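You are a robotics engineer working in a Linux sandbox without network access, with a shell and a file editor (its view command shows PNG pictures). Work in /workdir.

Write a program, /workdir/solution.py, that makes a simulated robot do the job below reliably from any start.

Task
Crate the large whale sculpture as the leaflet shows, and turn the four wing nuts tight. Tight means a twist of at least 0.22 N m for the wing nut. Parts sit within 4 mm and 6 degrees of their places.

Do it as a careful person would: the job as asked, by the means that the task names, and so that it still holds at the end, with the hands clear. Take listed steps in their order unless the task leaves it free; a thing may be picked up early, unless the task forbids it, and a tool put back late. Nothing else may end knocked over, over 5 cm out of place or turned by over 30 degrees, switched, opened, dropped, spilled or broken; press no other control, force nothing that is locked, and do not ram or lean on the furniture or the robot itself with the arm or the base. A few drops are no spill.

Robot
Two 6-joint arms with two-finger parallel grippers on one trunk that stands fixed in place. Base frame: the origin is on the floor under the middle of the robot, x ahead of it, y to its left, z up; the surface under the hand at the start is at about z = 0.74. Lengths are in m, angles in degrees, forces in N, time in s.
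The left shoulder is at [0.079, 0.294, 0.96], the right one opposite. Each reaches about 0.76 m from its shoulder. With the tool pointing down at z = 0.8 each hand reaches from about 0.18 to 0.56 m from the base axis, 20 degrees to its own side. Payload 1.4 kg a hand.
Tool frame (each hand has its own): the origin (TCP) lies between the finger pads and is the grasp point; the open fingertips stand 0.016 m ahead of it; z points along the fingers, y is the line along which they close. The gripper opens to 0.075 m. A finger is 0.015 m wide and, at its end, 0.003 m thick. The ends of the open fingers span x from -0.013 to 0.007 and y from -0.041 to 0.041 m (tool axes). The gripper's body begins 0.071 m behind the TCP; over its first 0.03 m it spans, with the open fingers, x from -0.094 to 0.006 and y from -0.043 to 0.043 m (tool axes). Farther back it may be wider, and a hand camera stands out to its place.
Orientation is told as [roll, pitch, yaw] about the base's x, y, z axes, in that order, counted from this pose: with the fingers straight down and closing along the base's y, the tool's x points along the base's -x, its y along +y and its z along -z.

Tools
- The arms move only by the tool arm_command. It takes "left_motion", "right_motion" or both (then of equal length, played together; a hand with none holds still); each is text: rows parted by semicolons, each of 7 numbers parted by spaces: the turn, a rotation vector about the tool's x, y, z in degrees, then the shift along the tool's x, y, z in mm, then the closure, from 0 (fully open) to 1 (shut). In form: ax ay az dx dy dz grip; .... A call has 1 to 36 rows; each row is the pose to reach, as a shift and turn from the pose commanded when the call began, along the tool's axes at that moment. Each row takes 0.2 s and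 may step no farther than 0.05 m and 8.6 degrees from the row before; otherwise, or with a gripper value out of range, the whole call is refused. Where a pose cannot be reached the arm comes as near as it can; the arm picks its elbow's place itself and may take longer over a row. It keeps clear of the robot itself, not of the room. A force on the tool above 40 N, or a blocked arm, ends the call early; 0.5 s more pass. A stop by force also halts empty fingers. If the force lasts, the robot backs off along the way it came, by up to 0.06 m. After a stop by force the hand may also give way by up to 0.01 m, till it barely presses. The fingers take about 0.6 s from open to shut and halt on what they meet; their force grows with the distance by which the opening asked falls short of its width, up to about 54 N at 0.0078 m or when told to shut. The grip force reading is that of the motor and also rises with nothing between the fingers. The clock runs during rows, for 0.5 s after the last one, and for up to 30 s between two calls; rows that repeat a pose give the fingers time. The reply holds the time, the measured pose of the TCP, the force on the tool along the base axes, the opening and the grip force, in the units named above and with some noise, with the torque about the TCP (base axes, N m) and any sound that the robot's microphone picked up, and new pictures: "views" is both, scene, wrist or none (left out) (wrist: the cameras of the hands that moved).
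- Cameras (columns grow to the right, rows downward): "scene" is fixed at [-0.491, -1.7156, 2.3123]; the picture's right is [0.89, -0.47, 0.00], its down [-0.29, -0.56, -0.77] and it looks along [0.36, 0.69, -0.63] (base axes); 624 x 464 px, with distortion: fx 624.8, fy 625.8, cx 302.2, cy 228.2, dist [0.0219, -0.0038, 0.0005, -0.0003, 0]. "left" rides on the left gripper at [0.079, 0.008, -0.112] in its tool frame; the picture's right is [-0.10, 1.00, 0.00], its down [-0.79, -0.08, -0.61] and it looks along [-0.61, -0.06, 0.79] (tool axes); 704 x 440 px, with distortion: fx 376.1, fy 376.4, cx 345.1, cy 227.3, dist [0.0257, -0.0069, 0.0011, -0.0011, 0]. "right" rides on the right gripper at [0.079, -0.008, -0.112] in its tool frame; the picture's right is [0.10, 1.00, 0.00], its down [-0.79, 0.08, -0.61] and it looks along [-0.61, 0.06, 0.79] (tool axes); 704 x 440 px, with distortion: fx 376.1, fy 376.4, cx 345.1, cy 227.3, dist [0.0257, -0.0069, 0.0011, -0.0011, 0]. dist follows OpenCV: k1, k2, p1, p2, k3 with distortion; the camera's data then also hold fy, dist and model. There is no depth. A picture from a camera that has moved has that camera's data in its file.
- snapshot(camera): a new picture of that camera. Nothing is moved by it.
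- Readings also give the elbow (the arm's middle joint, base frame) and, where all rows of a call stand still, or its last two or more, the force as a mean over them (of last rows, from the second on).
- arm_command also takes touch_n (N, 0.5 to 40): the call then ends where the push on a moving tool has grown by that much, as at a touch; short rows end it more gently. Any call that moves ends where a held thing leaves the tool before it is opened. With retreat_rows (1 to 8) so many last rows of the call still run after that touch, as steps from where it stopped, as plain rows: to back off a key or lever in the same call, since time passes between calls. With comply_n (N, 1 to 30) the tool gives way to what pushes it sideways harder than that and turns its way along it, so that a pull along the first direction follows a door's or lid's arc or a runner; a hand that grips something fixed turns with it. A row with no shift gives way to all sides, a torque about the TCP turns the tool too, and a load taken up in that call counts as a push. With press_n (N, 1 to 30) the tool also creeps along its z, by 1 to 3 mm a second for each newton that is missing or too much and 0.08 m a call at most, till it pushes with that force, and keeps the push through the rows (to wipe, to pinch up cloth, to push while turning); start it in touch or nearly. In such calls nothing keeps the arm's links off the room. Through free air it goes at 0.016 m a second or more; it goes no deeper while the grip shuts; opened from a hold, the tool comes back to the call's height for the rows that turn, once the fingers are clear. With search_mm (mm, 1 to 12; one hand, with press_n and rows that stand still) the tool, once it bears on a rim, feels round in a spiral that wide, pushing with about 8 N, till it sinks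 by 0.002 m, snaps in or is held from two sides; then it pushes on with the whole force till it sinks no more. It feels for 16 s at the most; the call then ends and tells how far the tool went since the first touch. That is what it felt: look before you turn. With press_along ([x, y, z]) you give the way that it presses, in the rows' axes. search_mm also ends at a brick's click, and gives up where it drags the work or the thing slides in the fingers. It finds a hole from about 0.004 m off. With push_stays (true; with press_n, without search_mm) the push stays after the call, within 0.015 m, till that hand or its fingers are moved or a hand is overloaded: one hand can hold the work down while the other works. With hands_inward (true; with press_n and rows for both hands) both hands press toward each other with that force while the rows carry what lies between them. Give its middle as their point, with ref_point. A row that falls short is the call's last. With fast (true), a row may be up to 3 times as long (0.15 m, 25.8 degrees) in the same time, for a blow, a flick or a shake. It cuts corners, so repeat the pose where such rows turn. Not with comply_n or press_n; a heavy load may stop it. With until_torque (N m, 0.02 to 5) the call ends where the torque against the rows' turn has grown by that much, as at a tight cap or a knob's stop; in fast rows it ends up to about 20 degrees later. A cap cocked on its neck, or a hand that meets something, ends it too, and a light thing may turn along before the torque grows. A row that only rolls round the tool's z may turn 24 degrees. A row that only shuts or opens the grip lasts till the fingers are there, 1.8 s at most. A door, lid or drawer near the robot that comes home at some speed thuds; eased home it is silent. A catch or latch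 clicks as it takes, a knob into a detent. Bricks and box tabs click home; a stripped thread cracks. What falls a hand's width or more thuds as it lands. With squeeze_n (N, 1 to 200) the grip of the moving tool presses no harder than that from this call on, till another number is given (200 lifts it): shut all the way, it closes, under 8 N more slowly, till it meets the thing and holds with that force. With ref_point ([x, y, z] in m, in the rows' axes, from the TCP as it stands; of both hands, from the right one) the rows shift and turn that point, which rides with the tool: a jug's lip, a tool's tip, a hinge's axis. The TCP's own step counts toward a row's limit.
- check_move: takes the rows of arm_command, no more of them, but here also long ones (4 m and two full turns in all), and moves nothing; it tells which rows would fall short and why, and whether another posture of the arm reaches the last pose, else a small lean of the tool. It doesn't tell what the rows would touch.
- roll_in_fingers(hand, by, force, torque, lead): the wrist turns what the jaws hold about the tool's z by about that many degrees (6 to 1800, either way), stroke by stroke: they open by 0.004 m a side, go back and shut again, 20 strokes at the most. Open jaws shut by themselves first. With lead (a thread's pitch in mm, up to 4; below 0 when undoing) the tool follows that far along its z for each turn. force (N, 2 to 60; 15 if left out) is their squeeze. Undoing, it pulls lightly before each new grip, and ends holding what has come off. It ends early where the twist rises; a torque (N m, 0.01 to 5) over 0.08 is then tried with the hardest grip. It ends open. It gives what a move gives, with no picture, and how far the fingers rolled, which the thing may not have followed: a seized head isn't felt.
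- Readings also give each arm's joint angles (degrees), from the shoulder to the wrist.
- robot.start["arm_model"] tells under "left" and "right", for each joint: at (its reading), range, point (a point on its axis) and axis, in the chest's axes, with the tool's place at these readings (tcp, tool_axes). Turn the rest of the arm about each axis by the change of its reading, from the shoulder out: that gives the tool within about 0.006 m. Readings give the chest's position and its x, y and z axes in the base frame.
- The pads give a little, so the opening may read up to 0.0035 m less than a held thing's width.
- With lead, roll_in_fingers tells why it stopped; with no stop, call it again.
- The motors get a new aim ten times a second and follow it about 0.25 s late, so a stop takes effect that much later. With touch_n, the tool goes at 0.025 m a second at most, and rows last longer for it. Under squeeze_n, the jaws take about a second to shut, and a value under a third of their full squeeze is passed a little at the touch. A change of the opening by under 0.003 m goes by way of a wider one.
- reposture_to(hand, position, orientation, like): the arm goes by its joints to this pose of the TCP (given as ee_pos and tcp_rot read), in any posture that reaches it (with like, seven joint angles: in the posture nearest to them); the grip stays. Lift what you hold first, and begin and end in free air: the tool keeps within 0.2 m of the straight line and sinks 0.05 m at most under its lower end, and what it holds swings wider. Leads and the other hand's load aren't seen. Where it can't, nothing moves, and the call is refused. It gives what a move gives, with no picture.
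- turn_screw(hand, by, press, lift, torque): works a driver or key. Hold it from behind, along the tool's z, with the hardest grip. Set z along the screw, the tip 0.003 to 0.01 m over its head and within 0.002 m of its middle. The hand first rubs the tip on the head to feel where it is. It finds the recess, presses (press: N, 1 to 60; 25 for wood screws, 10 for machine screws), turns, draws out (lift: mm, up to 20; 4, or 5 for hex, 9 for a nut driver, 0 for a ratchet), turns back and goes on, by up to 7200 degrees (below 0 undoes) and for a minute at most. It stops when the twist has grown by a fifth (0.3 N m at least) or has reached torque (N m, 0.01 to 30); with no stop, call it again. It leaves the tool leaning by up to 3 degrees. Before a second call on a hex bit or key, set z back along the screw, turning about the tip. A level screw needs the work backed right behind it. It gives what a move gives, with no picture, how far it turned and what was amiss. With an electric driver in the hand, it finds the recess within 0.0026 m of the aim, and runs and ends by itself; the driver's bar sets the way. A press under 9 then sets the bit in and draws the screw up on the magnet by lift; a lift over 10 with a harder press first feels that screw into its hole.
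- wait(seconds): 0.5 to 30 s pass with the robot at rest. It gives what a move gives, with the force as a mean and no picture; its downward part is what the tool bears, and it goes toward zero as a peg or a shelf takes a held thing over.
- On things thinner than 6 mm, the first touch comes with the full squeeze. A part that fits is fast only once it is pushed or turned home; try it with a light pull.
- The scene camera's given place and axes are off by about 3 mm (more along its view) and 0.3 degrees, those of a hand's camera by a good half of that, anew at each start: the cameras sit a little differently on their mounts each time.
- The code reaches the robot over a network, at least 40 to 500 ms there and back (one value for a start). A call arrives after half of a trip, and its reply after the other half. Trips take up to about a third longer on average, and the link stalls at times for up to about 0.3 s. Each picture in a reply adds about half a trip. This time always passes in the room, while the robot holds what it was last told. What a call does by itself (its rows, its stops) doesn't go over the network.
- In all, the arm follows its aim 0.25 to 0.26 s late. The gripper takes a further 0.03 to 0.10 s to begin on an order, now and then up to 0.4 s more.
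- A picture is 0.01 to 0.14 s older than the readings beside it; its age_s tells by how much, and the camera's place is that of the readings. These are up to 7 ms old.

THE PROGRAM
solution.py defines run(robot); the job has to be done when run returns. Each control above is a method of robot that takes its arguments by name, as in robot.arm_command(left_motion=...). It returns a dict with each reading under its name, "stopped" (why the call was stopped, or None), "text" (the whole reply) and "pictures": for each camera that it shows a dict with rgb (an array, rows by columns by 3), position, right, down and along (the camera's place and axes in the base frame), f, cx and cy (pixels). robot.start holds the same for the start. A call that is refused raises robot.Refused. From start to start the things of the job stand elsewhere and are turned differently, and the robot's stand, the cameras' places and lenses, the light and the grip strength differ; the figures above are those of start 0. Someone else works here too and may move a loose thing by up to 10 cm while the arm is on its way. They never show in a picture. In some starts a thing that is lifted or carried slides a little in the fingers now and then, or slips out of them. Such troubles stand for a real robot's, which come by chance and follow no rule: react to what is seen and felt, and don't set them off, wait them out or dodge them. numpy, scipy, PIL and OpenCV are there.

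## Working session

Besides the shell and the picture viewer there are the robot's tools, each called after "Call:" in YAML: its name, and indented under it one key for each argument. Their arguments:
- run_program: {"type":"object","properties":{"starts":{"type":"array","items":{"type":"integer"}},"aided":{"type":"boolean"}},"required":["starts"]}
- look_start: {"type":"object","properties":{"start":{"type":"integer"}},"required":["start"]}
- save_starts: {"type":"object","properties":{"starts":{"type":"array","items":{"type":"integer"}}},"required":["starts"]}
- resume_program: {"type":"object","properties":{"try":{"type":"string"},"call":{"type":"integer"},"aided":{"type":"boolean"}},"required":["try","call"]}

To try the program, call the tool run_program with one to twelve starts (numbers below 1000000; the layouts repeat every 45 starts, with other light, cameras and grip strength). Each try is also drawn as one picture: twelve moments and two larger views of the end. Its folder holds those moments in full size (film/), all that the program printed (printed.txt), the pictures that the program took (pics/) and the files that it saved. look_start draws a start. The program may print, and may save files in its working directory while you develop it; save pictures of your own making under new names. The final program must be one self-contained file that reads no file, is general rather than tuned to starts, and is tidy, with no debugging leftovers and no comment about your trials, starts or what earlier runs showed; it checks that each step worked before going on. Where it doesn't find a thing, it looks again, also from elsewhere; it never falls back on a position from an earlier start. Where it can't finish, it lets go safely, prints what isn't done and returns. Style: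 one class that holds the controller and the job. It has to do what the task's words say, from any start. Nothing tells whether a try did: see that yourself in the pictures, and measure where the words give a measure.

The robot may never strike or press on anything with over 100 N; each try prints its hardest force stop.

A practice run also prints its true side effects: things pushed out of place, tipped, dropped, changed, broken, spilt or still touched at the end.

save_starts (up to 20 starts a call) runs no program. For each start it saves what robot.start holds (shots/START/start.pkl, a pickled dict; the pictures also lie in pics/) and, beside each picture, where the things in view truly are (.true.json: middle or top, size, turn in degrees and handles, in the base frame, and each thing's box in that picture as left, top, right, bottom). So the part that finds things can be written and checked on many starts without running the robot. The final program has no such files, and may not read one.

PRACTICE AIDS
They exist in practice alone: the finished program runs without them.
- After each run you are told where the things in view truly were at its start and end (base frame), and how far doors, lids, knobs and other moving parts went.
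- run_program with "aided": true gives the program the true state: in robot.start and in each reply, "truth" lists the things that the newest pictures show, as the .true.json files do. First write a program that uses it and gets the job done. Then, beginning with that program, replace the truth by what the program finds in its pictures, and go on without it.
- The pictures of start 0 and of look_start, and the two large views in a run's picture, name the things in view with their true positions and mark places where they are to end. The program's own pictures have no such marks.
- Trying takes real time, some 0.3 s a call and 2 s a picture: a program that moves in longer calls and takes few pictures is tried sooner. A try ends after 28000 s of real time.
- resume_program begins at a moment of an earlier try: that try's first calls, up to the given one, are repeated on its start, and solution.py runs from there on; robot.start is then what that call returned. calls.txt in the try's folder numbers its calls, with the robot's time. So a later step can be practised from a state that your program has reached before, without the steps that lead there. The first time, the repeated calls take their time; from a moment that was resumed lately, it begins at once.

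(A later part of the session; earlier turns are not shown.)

View /workdir/tmp/a.png

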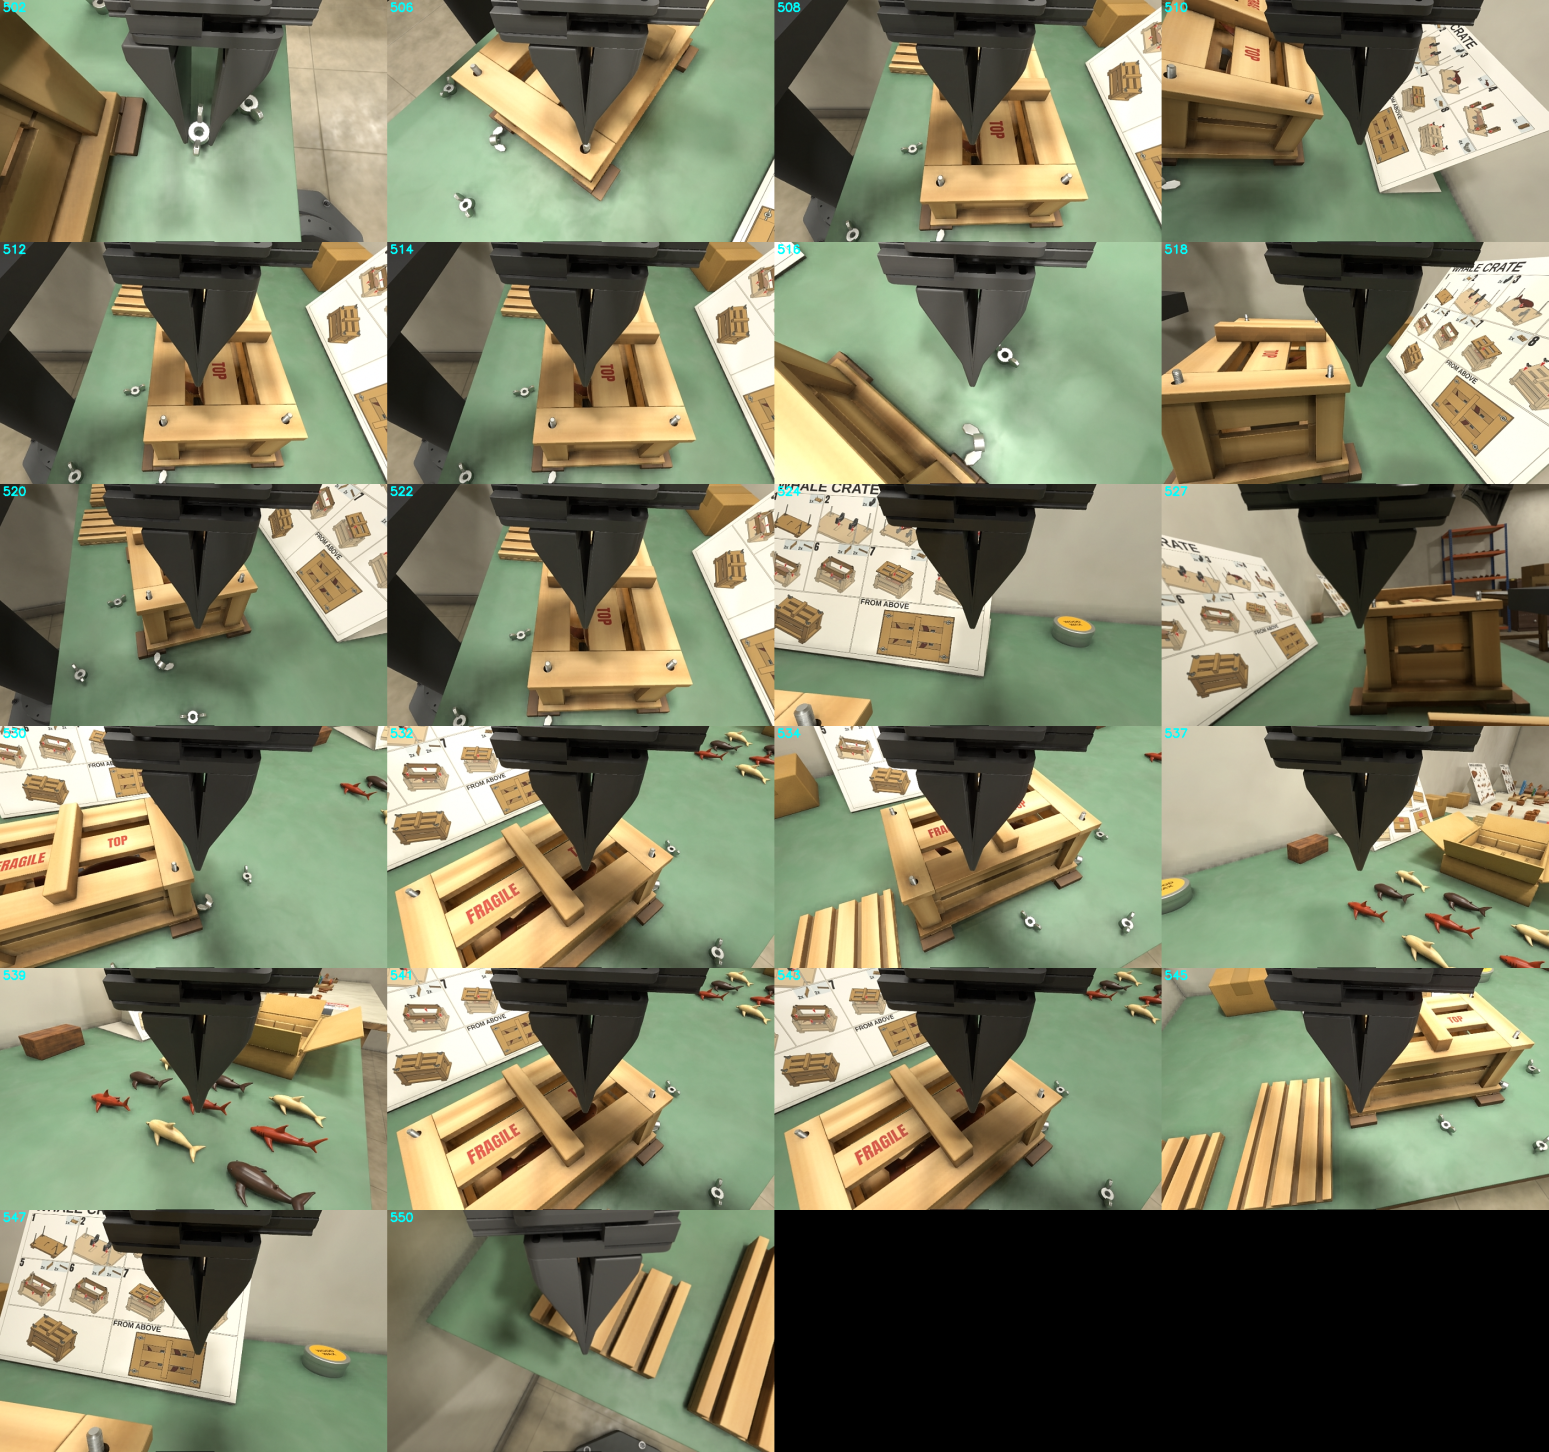

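```bash
cd /workdir && cat src/b_geom.py | grep -A1 "^def " | grep -v "^--" | cut -c1-150; cat src/d_parts.py
```

```text
def among(item, items):
    return any(item is other for other in items)
def unit(v):
    v = np.asarray(v, float)
def norm(v):
    return np.linalg.norm(v, axis=-1)
def wrap(angle, period=2 * np.pi):
    return (angle + period / 2) % period - period / 2
def turn(vector):
    vector = np.asarray(vector, float)
def rotvec(R):
    return Rotation.from_matrix(R).as_rotvec()
def pose(p=(0, 0, 0), R=np.eye(3)):
    p = np.asarray(p, float)
def flat(x, y, z, yaw=0.0):
    """An upright pose from millimetres and degrees."""
def inv(T):
    R = np.swapaxes(T[..., :3, :3], -1, -2)
def apply(T, points):
    points = np.asarray(points, float)
def shifted(T, d):
    return pose(T[..., :3, 3] + d, T[..., :3, :3])
def swung(T, vector, point):
    """T turned by a rotation vector about a point."""
def nudge(T, d):
    """T moved by d = (shift, rotation vector) in its own axes."""
def offset(A, B):
    """The d for which nudge(A, d) is B."""
def adjoint(T):
    """Takes a small nudge in the axes of T to the same motion in the axes that T is given in."""
def yaw_of(T):
    return np.arctan2(T[..., 1, 0], T[..., 0, 0])
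def spread(shift_mm, turn_deg, axes=np.eye(3)):
    """Covariance of a nudge from its standard deviations along the columns of axes."""
def grid(area, pitch, level):
    """Points on a level that fill the area between two corners."""
def varied(poses, costs, count):
    """The indices of the cheapest poses that differ well from one another."""


# ---------------------------------------------------------------- the kit (millimetres)

TABLE = -25.7
RODS = [(x, y) for x in (63, -63) for y in (118, -118)]
ROD_TOP = 111.5
SLOTS = (22.0, -64.0)
SUNK = -4.8                 # the floor of the slots and sockets
POST_TOP = SUNK + 95
LID_TOP = POST_TOP + 9.5
RACK_FLOOR = 6.0
NUT_TRAVEL = (106.9, 100.7)  # the height of a nut's foot where the thread starts, and on the lid
PITCH = 1.0


def base_shape():
    """The plate with its sockets, slots and rods, and the four corner stops round it."""
    plate = rectangle(168, 278)
    pieces = prism(plate, -11, 0) + block(plate, TABLE, SUNK)
    top = [(-29.5, 29.5, 30.6, 139), (-29.5, 29.5, -55.4, 13.4), (-29.5, 29.5, -139, -72.6)]
    for s in (1, -1):
        top += [(29.5 * s, 48.4 * s, -139, 139), (29.5 * s, 84 * s, -103.4, 103.4), (77.6 * s, 84 * s, -139, 139),
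                (-84, 84, 132.6 * s, 139 * s)]
    for x0, x1, y0, y1 in top:
        pieces += block([(x, y) for x in (x0, x1) for y in (y0, y1)], -11, 0)
    for x, y in RODS:
        pieces += pocket(rectangle(29.2, 29.2, x, y), -SUNK) + block(circle(2.7, x, y, 6), SUNK, ROD_TOP)
        pieces += tube((x, y, 0, 2.8), (x, y, 85, 2.8)) + tube((x, y, 88, 2.95), (x, y, 109, 2.95))
        pieces += rim(circle(2.2, x, y, 6), ROD_TOP, hollow=True)
        pieces += block(rectangle(43, 50, 81.5 * np.sign(x), 120 * np.sign(y)), TABLE, -14)
    for y in SLOTS:
        pieces += pocket(rectangle(59, 17.2, 0, y), -SUNK)
    return make_shape(pieces, 3.5)


def post_shape():
    """Its grooves face +x and +y."""
    a, g, d = 14, 4.5, 7.5
    section = [(-a, -a), (a, -a), (a, -g), (d, -g), (d, g), (a, g), (a, a), (g, a), (g, d), (-g, d), (-g, a), (-a, a)]
    pieces = prism(section, 0, 95, 1.0) + rim(circle(3.5), 95, 1, True) + rim(circle(3.5), 0, -1, True)
    for x0, y0, x1, y1 in ((-a, -a, d, d), (0, -a, a, -g), (-a, 0, -g, a), (g, g, a, a)):
        pieces += block([(x0, y0), (x1, y0), (x1, y1), (x0, y1)], 0.5, 94.5)
    return make_shape(pieces, 2.5)


def cradle_shape():
    half = [(28.7, 0.3), (28.7, 35.3), (22.6, 35.3), (4.5, 20.8)]
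    pieces = prism(half + [(-x, z) for x, z in half[::-1]], -7.8, 7.8) + block(rectangle(58, 21, 0, 10.5), -8, 8)
    for s in (1, -1):
        pieces += block([(4.5 * s, 0), (29 * s, 0), (29 * s, 35.5), (22.6 * s, 35.5), (4.5 * s, 21)], -8, 8)
    return make_shape(stood_up(pieces), 2.0)


def slat_pieces(length):
    a, e = length / 2, length / 2 - 13.8
    half = [(e, 4.5), (e, 0.3), (a, 0.3), (a, 43.7), (e, 43.7), (e, 39.5)]
    pieces = prism(half + [(-x, z) for x, z in half[::-1]], -4, 4) + block(rectangle(length, 35, 0, 22), -4, 4)
    for s in (1, -1):
        pieces += block(rectangle(a - e, 44, s * (a + e) / 2, 22), -4, 4)
    return stood_up(pieces)


def rack_places():
    return [flat(0, 34 * (k - 1.5), RACK_FLOOR) for k in range(4)]


def rack_shape(length, filled):
    pieces = prism(rectangle(length, 136), 0, 16.5) + block(rectangle(length, 136), 0, 16.2)
    for place in rack_places() if filled else ():
        pieces += moved(slat_pieces(length), place)
    return make_shape(pieces, 4.0)


def lid_shape():
    top, bar = LID_TOP - POST_TOP, rectangle(21.2, 130)
    pieces = prism(rectangle(272, 162), 0, top) + prism(bar, top, 30.5) + block(bar, top, 31)
    pieces += block(rectangle(272, 40), 0, top)
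    for s in (1, -1):
        pieces += rim(rectangle(192, 21, 0, 30.5 * s), top, hollow=True)
        pieces += block(rectangle(272, 40, 0, 61 * s), 0, top) + block(rectangle(40, 162, 116 * s), 0, top)
        for r in (1, -1):
            pieces += rim(circle(3.85, 118 * s, 63 * r, 8), top, hollow=True)
    return make_shape(pieces, 4.0)


def nut_shape():
    wing = np.array([(7.6, 2.5), (13.2, 4.8), (17.8, 11), (17.5, 16.3), (14.6, 18.3), (9.3, 16.1), (6.5, 9)])
    pieces = tube((0, 0, 0.5, 7.9), (0, 0, 8.3, 7.8)) + block(circle(7.7, n=10), 0, 8.8) + rim(circle(3.4), 8.8, hollow=True)
    pieces += rim(circle(7.7, n=16), 8.8) + rim(circle(7.8, n=16), 0, -1) + rim(circle(3.4), 0, -1, True)
    for yaw in (0, 180):
        pieces += moved(stood_up(prism(wing, -1.7, 1.7) + block(wing, -1.8, 1.8)), flat(0, 0, 0, yaw))
    return make_shape(pieces, 1.5)


def whale_shape():
    """Its head points along +x."""
    wide = 1.11
    body = [(-54, 28.8, 3.5), (-44, 24.6, 5.5), (-32, 21.2, 8.5), (-18, 20, 12.2), (0, 20.6, 16.8), (20, 20.1, 19.7),
            (40, 20.2, 19.9), (54, 19, 18.9), (66, 17.7, 14.4), (74, 17.6, 10), (79, 18, 5.8)]
    fins = [[(50.7, 23, 12.1), (43.9, 35.6, 8.2), (33.6, 42.8, 6), (9.2, 51.2, 2.3), (20.2, 36.2, 4.2), (30.5, 22, 12.7)],
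            [(-51.8, 5, 28.1), (-62.5, 22.2, 30.3), (-80.6, 38, 33.2), (-76.3, 18.8, 31.7), (-70.5, 0, 31.6)]]
    pieces = tube(*[(x, 0, z, r) for x, z, r in body])
    rings = [[(x, y * wide, z + up) for y, up in circle(0.95 * r, n=10)] for x, z, r in [*body[::2], (83, 18, 2)]]
    for a, b in zip(rings, rings[1:]):
        pieces += solid(a + b)
    for fin in fins:
        for s in (1, -1):
            points = np.array(fin, float) * (1, s, 1)
            pieces += [piece for a, b in zip(points, points[1:]) for piece in edge(a, b, EZ, -EZ)]
            pieces += solid(np.vstack([points + 0.3 * EZ, points - 0.3 * EZ]))
    return make_shape(pieces, 3.0, wide)


def hold(point, axis, width, cost, depth=5.0, rough=False, across=None, skew=(90, 90, 90)):
    """A way to pinch a part: the point lies between the pads, depth ahead of the TCP and across it along the tool's x,
    and the fingers close along axis. They may come to it askew by so many degrees about the part's axes.
    A rough hold will do for fetching the part but not for fitting it."""
    return Record(point=np.array(point, float), axis=unit(axis), width=width, cost=cost, rough=rough, skew=np.radians(skew),
                  pad=np.array([depth / 4 - 4 if across is None else across, 0, depth]))


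def make_part(name, shape, colour, holds=(), twins=(), lying=(), period=180, guises=(0,), skews=(), weight=0.0,
              snug=(0.7, 0.7, 0.6, 1.2, 1.2, 1.2)):
    """twins: axes of half turns that leave it the same; lying: turns that bring it to its other ways of resting;
    guises: yaws at which it looks much the same; skews: turns that the closing fingers may give it;
    snug: how near to its seat it comes to rest, in millimetres and degrees."""
    corners = np.vstack(shape.corners)
    rests = [pose()] + [pose(-np.r_[(R @ shape.middle)[:2], (corners @ R.T)[:, 2].min()], R)
                        for R in (turn(np.array(v) * DEG) for v in lying)]
    grasps = []
    for h in holds:
        middles, radii = spread_hand(hand_balls(0), (h.width + 3) * MM)
        for y in (h.axis, -h.axis):
            z = turn(np.outer(np.arange(0, 360, 6) * DEG, y)) @ unit(np.cross(y, np.cross(y, EZ if abs(y[2]) < 0.9 else EY)))
            R = np.stack([np.cross(y, z), np.broadcast_to(y, z.shape), z], -1)
            G = pose((h.point - R @ h.pad) * MM, R)
            clear = (distance(shape, apply(G, middles)) > radii).all(1)
            grasps += [(T, h.point * MM, h.width * MM, h.cost, h.rough, h.skew) for T in G[clear]]
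    grasps, pinches, widths, costs, rough, most_skew = map(np.array, zip(*grasps)) if grasps else [()] * 6
    return Record(name=name, shape=shape, colour=colour, rests=rests, period=period * DEG, weight=weight,
                  twins=[pose()] + [swung(pose(), unit(axis) * np.pi, shape.middle) for axis in twins],
                  guises=[flat(0, 0, 0, yaw) for yaw in guises], grasps=grasps, pinches=pinches, widths=widths, costs=costs,
                  rough=rough, snug=np.array(snug), most_skew=most_skew,
                  skews=[np.zeros(3)] + [np.array(skew) * sign * DEG for skew in skews for sign in (1, -1)])


def make_kit():
    kit = Record(base=make_part("base", base_shape(), "wood"))
    kit.cradle = make_part(
        "cradle", cradle_shape(), "grey", twins=[EZ], lying=[(90, 0, 0), (0, 90, 0), (180, 0, 0)],
        skews=[EZ * 12, EZ * 24, EZ * 36, EZ * 48, EX * 15, EX * 30, (20, 0, 20), (20, 0, -20), (15, 0, 36), (15, 0, -36)],
        holds=[hold((0, 0, 14), EY, 16, 0), *[hold((x, 0, 22), EY, 16, 0.4) for x in (17, -17)],
               hold((0, 0, 24), EX, 58, 0.5, 5, True, skew=(30, 0, 12)), hold((0, 0, 29), EX, 58, 2, 11, True, skew=(30, 0, 12)),
               *[hold((x, 0, 28), EY, 16, 1, 11, True) for x in (24, -24)],
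               *[hold((x, 0, 32), EY, 16, 3, 13.5, True, across) for x in (26, -26) for across in (3, -2)]])
    kit.whale = make_part(
        "whale", whale_shape(), "red", period=360, weight=1.0, skews=[EZ * 12, EZ * 24], snug=(1.5, 1, 1, 3, 3, 1.5),
        holds=[*[hold((x, 0, 23), turn(EX * roll) @ EY, 44, abs(x - 24) / 20 + 4 * abs(roll))
                 for x in (14, 24, 34) for roll in (0, 0.2, -0.2, 0.4, -0.4)],
               *[hold((-26, 0, 21), turn(EX * roll) @ EY, 25, 3, 8, True) for roll in (0, 0.4, -0.4, 0.6, -0.6, 0.8, -0.8)]])
    kit.post = make_part(
        "post", post_shape(), "wood", period=360, guises=(0, 90, 180, 270), twins=[(1, 1, 0)], weight=0.4,
        lying=[(90, 0, 0), (-90, 0, 0)], skews=[EZ * 12, EZ * 24, *[axis * angle for axis in (EX, EY) for angle in (15, 33, 48)]],
        holds=[hold((0, 0, z), axis, 28, abs(z - 47.5) / 80 + (depth > 5), depth) for axis in (EX, EY)
               for z, depth in ((7, 10), (12, 5), (30, 5), (47.5, 5), (65, 5), (83, 5), (88, 10))])
    kit.racks = {}
    for name, length, along in (("long", 220, (0, 25, -25, 50, -50, 70, -70)), ("short", 110, (0, 14, -14, 28, -28))):
        setattr(kit, name, make_part(
            name + " slat", make_shape(slat_pieces(length), 3.0), "wood", twins=[EZ, EX, EY], lying=[(90, 0, 0)],
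            weight=length / 500, snug=(0.7, 0.7, 0.6, 1.5, 0.4, 0.4),
            holds=[*[hold((x, 0, z), EY, 8, (x / 40) ** 2, 6) for x in along for z in (30, 14)],
                   *[hold((x, 0, 22), EZ, 35, 1, 13, True) for x in along[:5]]]))
        kit.racks[name] = [make_part(name + " rack", rack_shape(length, filled), "wood") for filled in (True, False)]
    kit.lid = make_part(
        "lid", lid_shape(), "wood", twins=[EZ], weight=2.0, skews=[EY * 6, EY * 12], snug=(0.7, 0.7, 0.6, 0.3, 0.3, 0.4),
        holds=[hold((0, y, z), EX, 21, abs(y) / 10 + (z - 23) / 6) for y in (0, 12, -12) for z in (23, 26)])
    kit.nut = make_part(
        "nut", nut_shape(), "grey", twins=[EZ], snug=(0.6, 0.6, 1, 2, 2, 10),
        skews=[EZ * 15, EZ * 30, EZ * 45, *[(roll, 0, yaw) for roll in (13, 26) for yaw in (0, 20, -20)]],
        holds=[hold((0, 0, 6), EY, 16, 0, 11.5, skew=(0, 0, 45)), hold((0, 0, 6), EY, 16, 0.7, 12.7, across=3.2, skew=(0, 0, 45)),
               hold((0, 0, 13), EX, 35.6, 1.5, 9, skew=(0, 0, 15)),
               *[hold((x, 0, 13), EY, 3.6, 2, 12, True, skew=(26, 0, 30)) for x in (13.5, -13.5)]])
    return kit


def make_steps(kit):
    """The leaflet's steps, each a list of seats. rise: how far above its seat a part meets the crate;
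    releases: from how far above its seat, and at what lean, the part may be left to slide home."""
    def seat(part, x, y, z, yaw, mouth, releases=((0, 0),)):
        return Record(part=part, T=flat(x, y, z, yaw), rise=(mouth - z) * MM, releases=np.array(releases) * (MM, DEG),
                      slant=(8 if part is kit.whale else 5.5) * DEG, thing=None, done=False, foreseen=False)

    def slats(z):
        most = POST_TOP - 15 - z
        releases = [(drop, 0) for drop in np.linspace(0, most, 3 if z else 5)]
        releases += [(most + more, lean * s) for more, lean in ((0, 3.5), (3, 5.5)) for s in (1, -1)]
        return ([seat(kit.long, x, 0, z, 90, POST_TOP, releases) for x in (63, -63)]
                + [seat(kit.short, 0, y, z, 0, POST_TOP, releases) for y in (118, -118)])

    return {"cradles": [seat(kit.cradle, 0, y, SUNK, 0, 0) for y in SLOTS],
            "whale": [seat(kit.whale, 0, 0, 15, -90, 32)],
            "posts": [seat(kit.post, x, y, SUNK, yaw, ROD_TOP) for (x, y), yaw in zip(RODS, (180, 90, 270, 0))],
            "lower slats": slats(0), "upper slats": slats(44),
            "lid": [seat(kit.lid, 0, 0, POST_TOP, 90, ROD_TOP)],
            "wing nuts": [seat(kit.nut, x, y, NUT_TRAVEL[0], 0, ROD_TOP) for x, y in RODS]}


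def stand_shape():
    """The robot's own platform, the arms' feet and the mast, in the robot's frame."""
    pieces = block(rectangle(300, 846, 13), 785, 878) + block(circle(60, -60, n=6), 878, 1600)
    for y in (300, -300):
        pieces += block(circle(70, 55, y, 8), 878, 1020)
    return make_shape(pieces, 10.0)


def room_shape():
    """What stands round the work: the wall on the left and the leaflet with the box beside it."""
    leaflet = solid([(x, y, z) for y in (-260, 270) for x, z in ((252, TABLE), (397, 235), (480, TABLE))])
    return make_shape(leaflet + block(rectangle(1500, 100, 0, 650), -300, 900)
                      + block(rectangle(200, 340, 420, 430), TABLE, 90), 10.0)


PLATFORM_EDGE = np.array([0.163, 0, 0.878])
PLATE_POINTS = np.array([(x, y, 0) for x in (-70, -25, 25, 70) for y in (-125, -80, -25, 45, 90, 125)]) * MM
```

```bash
cd /workdir && sed -n 1,400p src/g_job.py
```

```text
# ---------------------------------------------------------------- the controller and the job

BENCH = np.array([[-260, -600], [268, 580]]) * MM       # where the loose parts may lie
OPEN = 0.075
STANDOFF = 0.035                                        # how far back along the fingers a grasp begins
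PLAY = 0.011                                            # how much wider than a part the fingers come to it
FELL_SHORT = "it fell short"
PARKED = np.radians([-8, -22, 106, 78, 90, 0])
AROUND_NUT = 0.052                                      # the opening at which the fingers pass round a nut's wings
TIGHT = 0.4                                             # N m beyond a nut's running twist; the job asks for 0.22
ROLL = 12 * DEG                                         # how far a flat part leans as it is fed into its seat
# How it is fed in by its two low corners: the rows that each stage takes; the corners' heights, their gaps to the side wall
# and the first one's gap to the end wall (mm); the share of the roll; the first one's push on the end wall, on the side wall
# and downward, and the second one's on the side wall and downward (N).
DIP = np.array([(0, 6.0, 14.0, 3, 3.0, 2.5, 1.0, 0.0, 0.0, 0.0, 0.0, 0.0),
                (2, 2.0, 10.0, 3, 3.0, 2.5, 1.0, 0.0, 0.0, 0.0, 0.0, 0.0),
                (2, -1.5, 7.0, 3, 3.0, 2.5, 1.0, 0.0, 0.0, 0.8, 0.0, 0.0),
                (1, -1.5, 7.0, 3, 3.0, 2.5, 1.0, 0.0, 0.0, 0.8, 0.0, 0.0),
                (2, -3.5, 5.5, 0, 2.5, 2.5, 1.0, 0.0, 1.8, 0.8, 0.0, 0.0),
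                (1, -3.5, 5.5, 0, 2.5, 2.5, 1.0, 0.0, 1.8, 0.8, 0.0, 0.0),
                (2, -4.0, 5.0, 0, 2.5, 2.5, 1.0, 0.0, 0.6, 1.2, 0.0, 0.0),
                (2, -4.0, 5.0, 0, 2.5, 0.0, 1.0, 1.8, 0.4, 0.4, 0.0, 0.0),
                (1, -4.0, 5.0, 0, 2.5, 0.0, 1.0, 1.8, 0.4, 0.4, 0.0, 0.0),
                (3, -4.0, -1.5, 0, 2.5, 0.0, 1.0, 0.8, 0.4, 0.6, 0.0, 0.6),
                (2, -4.0, -3.5, 0, 0.0, 0.0, 1.0, 0.4, 0.4, 0.6, 1.5, 0.7),
                (1, -4.0, -3.5, 0, 0.0, 0.0, 1.0, 0.4, 0.4, 0.6, 1.5, 0.7),
                (3, -6.0, -6.0, 0, 0.0, 0.0, 0.5, 0.0, 0.4, 1.0, 0.4, 1.0),
                (3, -12.0, -12.0, 0, 0.0, 0.0, 0.0, 0.0, 0.0, 0.7, 0.0, 0.7),
                (1, -12.0, -12.0, 0, 0.0, 0.0, 0.0, 0.0, 0.0, 0.7, 0.0, 0.7)])


class Crater:
    def __init__(self, robot):
        self.robot, self.kit, self.room, self.stand = robot, make_kit(), room_shape(), stand_shape()
        self.steps = make_steps(self.kit)
        self.arms = [Record(name=name, side=side, at=k * ARM_STATES, balls=hand_balls(side), q=None, play=np.zeros(6),
                            sag=np.zeros(6), grip=0.0, held=None, mat=None, lookouts=lookouts(side))
                     for k, (name, side) in enumerate((("left", -1), ("right", 1)))]
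        self.left, self.right = self.arms
        self.x = np.tile(np.concatenate([mean for mean, _ in ERRORS]), 2)
        self.P = np.diag(np.tile(np.concatenate([sd for _, sd in ERRORS]), 2) ** 2)
        for axis, (where, doubt) in enumerate(((0.46, 0.07), (-0.07, 0.08), (0.74 - TABLE * MM, 0.004))):
            both = [arm.at + ROOT.start + axis for arm in self.arms]
            self.x[both] = -where
            self.P[np.ix_(both, both)] += doubt ** 2
        self.things, self.ghosts, self.floor = [], [], TABLE * MM
        self.base = self.add_thing(self.kit.base, pose(), np.zeros((6, 6)))
        self.read(robot.start)
        for arm in self.arms:
            arm.aim = chain(arm.side, arm.q)[6]
            self.find_mount(arm, robot.start["pictures"][arm.name])

    # ------------------------------------------------------------ readings and the filter

    def call(self, control, **arguments):
        reply = getattr(self.robot, control)(**arguments)
        self.read(reply)
        return reply

    def read(self, reply):
        """Takes in the readings; the joint angles are rounded, so the tool's pose is used to refine them."""
        for arm in self.arms:
            q = np.radians(np.delete(reply[arm.name + "_joint angles"], 2))
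            R = Rotation.from_euler("xyz", reply[arm.name + "_tcp_rot"], degrees=True).as_matrix() * (-1, 1, -1)
            frames = chain(arm.side, q)
            weights = np.repeat([1 / (0.05 * MM), 1 / (0.03 * DEG)], 3)
            A = np.vstack([jacobian(arm.side, frames) * weights[:, None], np.eye(6) * weights[3]])
            miss = offset(frames[6], pose(reply[arm.name + "_ee_pos"], R)) * weights
            q = q + np.linalg.lstsq(A, np.r_[miss, np.zeros(6)], rcond=None)[0]
            if arm.q is not None:
                self.note_motion(arm, q - arm.q)
            arm.q, arm.width = q, reply[arm.name + "_gripper_width"]
            arm.force = np.array(reply.get(arm.name + "_mean force", reply[arm.name + "_wrist_force"]))
            arm.torque = np.array(reply[arm.name + "_torque"])

    def note_motion(self, arm, step):
        """The joints' play is taken up against the motion, and what held only for the last posture fades."""
        step = np.where(np.abs(step) > 0.06 * DEG, step, 0)
        arm.play = np.clip(arm.play - step / (0.3 * DEG), -1, 1)
        keep, local = np.exp(-norm(step) / (40 * DEG)), np.arange(LOCAL.start, LOCAL.stop) + arm.at
        self.x[local] *= keep
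        self.P[local] *= keep
        self.P[:, local] *= keep
        self.P[local, local] += (1 - keep ** 2) * ERRORS[1][1] ** 2

    def add_thing(self, part, T, cov):
        thing = Record(part=part, at=len(self.P), arm=None, seat=None, lost=False, grudges=np.zeros(2 * len(part.grasps)))
        self.P = np.pad(self.P, (0, 6))
        self.things.append(thing)
        self.reset(thing, T, cov)
        return thing

    def reset(self, thing, T, cov, arm=None):
        """Forgets what was known of the thing's pose; T is in the tool's frame if an arm holds it."""
        own = slice(thing.at, thing.at + 6)
        self.P[own], self.P[:, own] = 0, 0
        self.P[own, own] = cov
        thing.T, thing.arm = T, arm

    def joint_errors(self, arm, q):
        """How far the joints are from their readings, and what each of the filter's terms adds to that."""
        torque = weight_torques(arm.side, chain(arm.side, q), arm.held.part.weight if arm.held else 0.0)
        terms = np.stack(np.broadcast_arrays(1.0, 1.0, arm.play, torque, np.tanh(torque / 0.05)), -2)
        return (terms * self.x[arm.at:arm.at + ROOT.start].reshape(5, 6)).sum(-2), terms

    def root(self, arm):
        errors = self.x[arm.at:][ROOT]
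        return shifted(swung(pose(), errors[3:], shoulder(arm.side)), errors[:3])

    def frames(self, arm, q=None):
        """The true frames of the arm's joints and of its tool at the readings q."""
        q = arm.q if q is None else q
        root = self.root(arm)
        frames = [root @ F for F in chain(arm.side, q + self.joint_errors(arm, q)[0])]
        return frames[:6] + [nudge(frames[6], self.x[arm.at:][TOOL])]

    def tool(self, arm, q=None):
        return self.frames(arm, q)[6]

    def readings_for(self, arm, T):
        """The readings at which the tool is truly at T; not finite where it cannot get there."""
        q = joints_for(arm.side, inv(self.root(arm)) @ T @ inv(nudge(pose(), self.x[arm.at:][TOOL])))
        return q - self.joint_errors(arm, q)[0]

    def tool_jacobian(self, arm):
        """How the filter's state nudges the tool, in its own axes."""
        frames, H = self.frames(arm), np.zeros((6, len(self.P)))
        own = H[:, arm.at:arm.at + ARM_STATES]
        own[:, :ROOT.start] = np.tile(jacobian(arm.side, frames), 5) * self.joint_errors(arm, arm.q)[1].ravel()
        own[:, ROOT] = adjoint(inv(frames[6]) @ pose(frames[0][:3, 3]))
        own[:, TOOL] = np.eye(6)
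        return H

    def where(self, thing):
        return self.tool(thing.arm) @ thing.T if thing.arm else thing.T

    def sight_jacobian(self, arm, thing):
        """How the filter's state nudges the thing as the arm's camera sees it, in the thing's axes."""
        H = np.zeros((6, len(self.P)))
        H[:, thing.at:thing.at + 6] = np.eye(6)
        if thing.arm is not arm:
            H -= adjoint(inv(self.where(thing)) @ self.tool(arm)) @ self.tool_jacobian(arm)
            if thing.arm:
                H += adjoint(inv(thing.T)) @ self.tool_jacobian(thing.arm)
        return H

    def update(self, H, S, step, info):
        """The Kalman update for a sighting whose nudge had the covariance S and came out as step."""
        gain = np.linalg.solve(S, H @ self.P).T
        change = gain @ step
        self.P = self.P - gain @ (S - np.linalg.inv(np.linalg.inv(S) + info)) @ gain.T
        self.P = (self.P + self.P.T) / 2
        self.x = self.x + change[:len(self.x)]
        for thing in self.things:
            thing.T = nudge(thing.T, change[thing.at:thing.at + 6])

    # ------------------------------------------------------------ seeing

    def find_mount(self, arm, picture):
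        """Finds where the camera sits on the hand from the open fingers in its picture."""
        u, _, v = np.linalg.svd(np.c_[picture["right"], picture["down"], picture["along"]])
        view, shape, doubt = make_view(picture), fingertip_shape(), spread(2.2, 0.01)
        view.T = inv(arm.aim) @ pose(picture["position"], u @ v)
        start = climb(lambda tries, blur: self.support([view], shape, tries, blur), pose(), doubt, (6, 4, 2, 1))[0]
        fit = fit_shape([view], shape, pose(), doubt, (), (4, 3, 2), start)
        arm.mount = view.T = inv(fit.T) @ view.T if fit.share > 0.7 else view.T
        arm.lens = Record(f=view.f, c=view.c, dist=view.dist, free=view.free & 1 - silhouette(view, finger_bodies(0), 12))

    def picture(self, arm):
        """A new view from the arm's camera, with the robot's own parts masked."""
        for _ in range(4):
            before = np.array([a.q for a in self.arms])
            reply = self.call("arm_command", views="wrist", **{arm.name + "_motion": f"0 0 0 0 0 0 {arm.grip:.3f}"})
            if np.abs([a.q for a in self.arms] - before).max() < 0.2 * DEG:
                break
        view = make_view(reply["pictures"][arm.name])
        view.arm = arm
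        view.T = self.tool(arm) @ arm.mount
        bodies = [apply(self.tool(arm), corners) for corners in finger_bodies(arm.width)]
        view.free &= 1 - silhouette(view, bodies, 5)
        other = self.other(arm)
        middles, radii = self.balls(other, other.q, other.width)
        view.free &= 1 - silhouette(view, middles[:, None] + radii[:, None, None] * CUBE * 0.85, 6)
        rows, columns = np.indices(view.free.shape)
        rays = np.dstack([(np.dstack([columns, rows]) - view.c) / view.f, np.ones(rows.shape)]) @ view.T[:3, :3].T
        view.free &= ~self.under_platform(arm, view.T[:3, 3], rays)
        return view

    def under_platform(self, arm, eyes, rays):
        """Which downward rays meet the robot's own platform, which stands out over the bench."""
        x, _, z = apply(self.root(arm), PLATFORM_EDGE)
        return (rays[..., 2] < 0) & (eyes[..., 2] > z) & ((x - eyes[..., 0]) * rays[..., 2] < (z - eyes[..., 2]) * rays[..., 0])

    def other(self, arm):
        return self.right if arm is self.left else self.left

    def scenery(self, *but):
        return [(t.part.shape, self.where(t)) for t in self.things if not any(t is b for b in but)]

    def track(self, view, thing, least=0.6, start=None):
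        """Fits a thing to the newest view; if enough of its edges are there, the filter learns from it."""
        arm, shape = view.arm, thing.part.shape
        view.T = self.tool(arm) @ arm.mount
        T, others, H = self.where(thing), self.scenery(thing), self.sight_jacobian(arm, thing)
        S = H @ self.P @ H.T + spread(0.08, 0.03)
        points, tangents = visible_edges(view, shape, T, others)
        if len(points) < 12:
            return Record(found=False, share=0.0, seen=0.0)
        J = pixel_jacobian(view, points, trace(view, points, tangents, T)[1], T)
        doubt = np.sqrt(((J @ S) * J).sum(1).mean())
        fits = [fit_shape([view], shape, T, S, others, (5, 3, 2, 2) if doubt > 1 else (3, 2, 2), start)]
        if start is None and fits[0].share < 0.92:
            cov = 4 * S + spread(0.3, 0.03)
            sizes, ways = np.linalg.eigh(np.linalg.cholesky(cov).T @ J.T @ J @ np.linalg.cholesky(cov) / len(J))
            ways = (np.linalg.cholesky(cov) @ ways / np.sqrt(np.maximum(sizes, 1))).T[-3:]
            starts = [nudge(T, way * pixels_off) for way in ways for pixels_off in (3, -3)]
            mask = view.free & 1 - self.cover(view, thing)
            blurs = [blur for blur in (8, 4, 2) if blur < 3 * max(doubt, 0.7)] + [1]
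            starts.append(climb(lambda tries, blur: self.support([view], shape, tries, blur, [mask]), T, cov, blurs)[0])
            fits += [fit_shape([view], shape, T, cov, others, (3, 2, 2), start) for start in starts]
        for fit in fits:
            fit.step = offset(T, fit.T)
            fit.surprise = fit.step @ np.linalg.solve(S, fit.step)
        fit = max(fits, key=lambda f: f.share - 0.001 * f.surprise)
        fit.found = fit.share > least + 0.002 * fit.surprise and fit.seen > 10
        if fit.found:
            if fit.surprise > 25:
                self.doubt(arm, thing, fit.surprise / 12)
                return self.track(view, thing, least, fit.T)
            info = fit.info * min(1.0, (100 / fit.seen) ** 0.5) * fit.share ** 6
            self.update(H, S, fit.step, info @ np.linalg.inv(np.eye(6) + spread(0.05, 0.02) @ info))
        return fit

    def doubt(self, arm, thing, factor):
        """Widens the filter's doubt about an arm and a thing after a sighting that it did not expect."""
        scale = np.ones(len(self.P))
        scale[arm.at:arm.at + ARM_STATES] = scale[thing.at:thing.at + 6] = factor ** 0.5
        self.P = self.P * np.outer(scale, scale)

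    def cover(self, view, thing):
        """The mask of the things that are nearer to the camera than this one, or stand on it."""
        eye = view.T[:3, 3]
        far = np.inf if thing is self.base else norm(apply(self.where(thing), thing.part.shape.middle) - eye)
        bodies = [apply(T, corners) for shape, T in self.scenery(thing, self.base) for corners in shape.corners]
        return silhouette(view, [body for body in bodies if norm(body.mean(0) - eye) < far])

    @staticmethod
    def support(views, shape, tries, blur, masks=None):
        """How well the views bear out the shape's edges at each of the poses in tries."""
        found = [edge_support(v, shape, tries, blur, masks and masks[k]) for k, v in enumerate(views)]
        strength, number = np.sum(found, 0)
        return strength / (number + 0.25)

    def colours(self, view):
        """Masks of the bench's green mat and of the parts' colours, judged against the mat's own tint."""
        if not hasattr(view, "masks"):
            red, blue, light = tints(view)
            green = (red < -0.04) & (blue < 0.06) & (light > 3.6) & (view.free > 0)
            if green.sum() > 20000 or view.arm.mat is None:
                view.arm.mat = [np.median(image[green]) for image in (red, blue, light)]
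            red, blue, light = red - view.arm.mat[0], blue - view.arm.mat[1], light - view.arm.mat[2]
            masks = dict(mat=(red < 0.09) & (blue < 0.1) & (light > -1.0) & (light < 0.5),
                         wood=(red > 0.14) & (blue < 0.1) & (red < 0.95), red=red > 0.62,
                         grey=(red > 0.08) & (red < 0.5) & (blue > -0.08 + 0.2 * red))
            view.masks = {name: mask.astype(np.uint8) & view.free for name, mask in masks.items()}
            view.masks["mat"] = cv2.erode(view.masks["mat"], np.ones((5, 5), np.uint8))
        return view.masks

    def detect(self, views, part, rests, area, count=1, but=(), level=TABLE * MM):
        """Searches the views for parts of one kind that rest in the area and are not yet known; the best come first."""
        shape, others = part.shape, self.scenery(*but)
        pitch = float(np.clip(norm(shape.half) / 12, 3.5 * MM, 7 * MM))
        bodies = [body for s, P in others for corners in s.corners if (body := apply(P, corners))[:, 2].max() > level + 2 * MM]
        blank = [view.free & 1 - silhouette(view, bodies, 1) for view in views]
        tries = []
        for rest in rests:
            reach = norm(apply(rest, np.vstack(shape.corners))[:, :2]).max()
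            period = part.period if rest is part.rests[0] else 2 * np.pi
            yaws = np.arange(0, period, np.clip(1.5 * pitch / reach, 3 * DEG, 15 * DEG))
            tries.append(self.plausible(views, blank, part, grid(area, pitch, level), about(2, yaws) @ rest))
        tries = np.concatenate(tries)
        scores = np.zeros((len(views), len(tries)))
        for k, (view, mask) in enumerate(zip(views, blank)):
            own = self.colour_votes([view], [mask], part, apply(tries, shape.core[:10]))[0] > 0.45
            if own.any():
                strength, number = edge_support(view, shape, tries[own], 3, mask, 60)
                scores[k, own] = (strength - 0.3 * number) / (number + 0.3)
        total, found = (np.maximum(scores, 0) ** 2).sum(0), []
        for _ in range(4 * count + 6 if len(tries) else 0):
            best = total.argmax()
            if total[best] < 0.01 or sum(fit.share > 0.85 for fit in found) >= count:
                break
            T, k = tries[best], scores[:, best].argmax()
            total[norm(offset(T, tries) / np.repeat([2.5 * pitch, 0.5], 3)) < 1] = 0
            fit = self.rate(views, blank, part, self.refine(views[k], part, T, pitch, others, blank[k]), others)
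            rivals = [f for f in found if distance(shape, apply(inv(f.T) @ fit.T, shape.core)).min() < 1 * MM]
            if fit.share > 0.78 and fit.merit > max([8] + [f.merit for f in rivals]):
                found = [f for f in found if not any(f is rival for rival in rivals)] + [fit]
                if fit.share > 0.85:
                    total[distance(shape, apply(inv(fit.T) @ tries, shape.core[:8])).min(1) < 4 * MM] = 0
        return sorted(found, key=lambda f: -f.merit)[:count]

    def colour_votes(self, views, blank, part, points):
        """For sets of points within a part: the best share of its colour in any view, and the worst share of mat."""
        votes = []
        for view, mask in zip(views, blank):
            at = cells(view, project(view, points))
            masks = self.colours(view)
            votes.append([(masks[part.colour][at] & mask[at]).mean(-1), masks["mat"][at].mean(-1)])
        return np.max(votes, 0)

    def plausible(self, views, blank, part, places, turns):
        """The poses, of all turns at all places, at which the pictures show the part's colour."""
        core = apply(turns, part.shape.core)
        central = core[0, np.argmin(norm(core[0, :, :2]))] * EZ
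        ring = central + np.c_[circle(0.25 * part.shape.half[:2].min(), n=5), np.zeros(5)]
        coloured, mat = self.colour_votes(views, blank, part, places[:, None] + ring)
        places = places[(coloured > 0.1) & (mat < 0.7)]
        tries = []
        for T, points in zip(turns, core):
            left = places
            for count, least, most in ((5, 0.3, 0.5), (16, 0.5, 0.26)):
                coloured, mat = self.colour_votes(views, blank, part, left[:, None] + points[:count])
                left = left[(coloured > least) & (mat < most)]
            tries.append(shifted(T, left))
        return np.concatenate(tries)

    def refine(self, view, part, T, pitch, others, mask):
        """Fits a rough find to a view."""
        shape = part.shape
        swing = min(pitch / norm(shape.half[:2]) / DEG, 12)
        rise, tilt = (1.0, 0.3) if T[2, 2] > 0.9 else (4.0, 4.0)
        cov = spread(np.array([pitch / MM, pitch / MM, rise]), np.array([tilt, tilt, swing]), T[:3, :3].T)
        start = climb(lambda tries, blur: self.support([view], shape, tries, blur, [mask]), T, cov, (2, 1), 120)[0]
        return fit_shape([view], shape, T, 2 * cov, others, (3, 2, 2), start).T

    def rate(self, views, blank, part, T, others):
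        """Weighs what all views say for the pose T and for those that look nearly like it, and gives the best."""
        shape, cov, fits = part.shape, spread(2.2, 0.7), []
        for view, mask in zip(views, blank):
            if len(visible_edges(view, shape, T, others)[0]) > 25:
                start = climb(lambda tries, blur: self.support([view], shape, tries, blur, [mask]), T, cov, (3, 1), 100)[0]
                near = max((fit_shape([view], shape, T, cov, others, (3, 2), s) for s in (start, T)), key=lambda f: f.share)
                fits.append([fit_shape([view], shape, near.T @ guise, cov, others, (2,)) for guise in part.guises])
        if not fits:
            return Record(T=T, merit=0.0, share=0.0, lead=0.0)
        seen, share = np.moveaxis([[(f.seen, f.share) for f in row] for row in fits], -1, 0)
        merits = (seen * (share - 0.6)).sum(0)
        k = merits.argmax()
        weights = seen[:, k] * share[:, k] ** 6 + 1e-9
        T = T @ part.guises[k]
        T = nudge(T, weights @ offset(T, np.array([row[k].T for row in fits])) / weights.sum())
        return Record(T=T, merit=merits[k], share=seen[:, k] @ share[:, k] / (seen[:, k].sum() + 1),
                      lead=merits[k] - np.delete(merits, k).max(initial=0))

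    @staticmethod
    def resting(T, shift_mm, turn_deg):
        """The covariance of a thing that rests on something level."""
        return spread(np.array([shift_mm, shift_mm, 0.4]), np.array([0.25, 0.25, turn_deg]), T[:3, :3].T)

    def find_base(self, view):
        """Searches one view for the base while the arm's errors are still unknown."""
        shape, H = self.kit.base.shape, self.sight_jacobian(view.arm, self.base)
        S = H @ self.P @ H.T + spread(1, 0.1)
        tries = nudge(pose(), np.random.default_rng(0).standard_normal((30000, 6)) @ np.linalg.cholesky(S).T * 1.1)
        coloured, mat = self.colour_votes([view], [view.free], self.kit.base, apply(tries, PLATE_POINTS))
        tries = tries[(coloured > 0.35) & (mat < 0.15)]
        if not len(tries):
            return False
        scores = self.support([view], shape, tries, 8)
        near = np.linalg.inv(np.linalg.inv(S) + np.linalg.inv(spread(np.array([8, 8, 15]), np.array([3, 3, 3]))))
        fits = []
        for _ in range(10):
            T = tries[scores.argmax()]
            scores[norm(tries[:, :2, 3] - T[:2, 3]) < 12 * MM] = 0
            start = climb(lambda tries, blur: self.support([view], shape, tries, blur), T, near, (6, 4, 3, 2))[0]
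            fits.append(fit_shape([view], shape, pose(), S, (), (6, 4, 3, 2, 2), start))
        best = max(fits, key=lambda f: f.share * f.seen / (f.seen + 100))
        return best.seen > 200 and self.track(view, self.base, 0.6, best.T).found

    # ------------------------------------------------------------ keeping clear

    def balls(self, arm, q, width, held=False):
        """Balls that cover the hand and forearm at the readings q, with points on what the hand holds."""
        frames = self.frames(arm, q)
        local, radii = spread_hand(arm.balls, width)
        if held and arm.held:
            shape = arm.held.part.shape
            skin = np.vstack([*shape.corners, shape.edges[::3, :3]])
            local, radii = np.vstack([local, apply(arm.held.T, skin)]), np.r_[radii, np.zeros(len(skin))]
        middles, more = arm_balls(frames)
        return np.concatenate([apply(frames[6], local), middles], -2), np.r_[radii, more]

    def clearance(self, arm, q, width, scenery, held=False, beside=None):
        """The least gap, up to 40 mm, between the arm and anything else, for each posture in q.
        beside holds the postures of the other arm to reckon with, if not its present one."""
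        middles, radii = self.balls(arm, q, width, held)
        gaps = gaps_to([(self.room, pose()), (self.stand, self.root(arm)), *scenery], middles, radii, 40 * MM)
```

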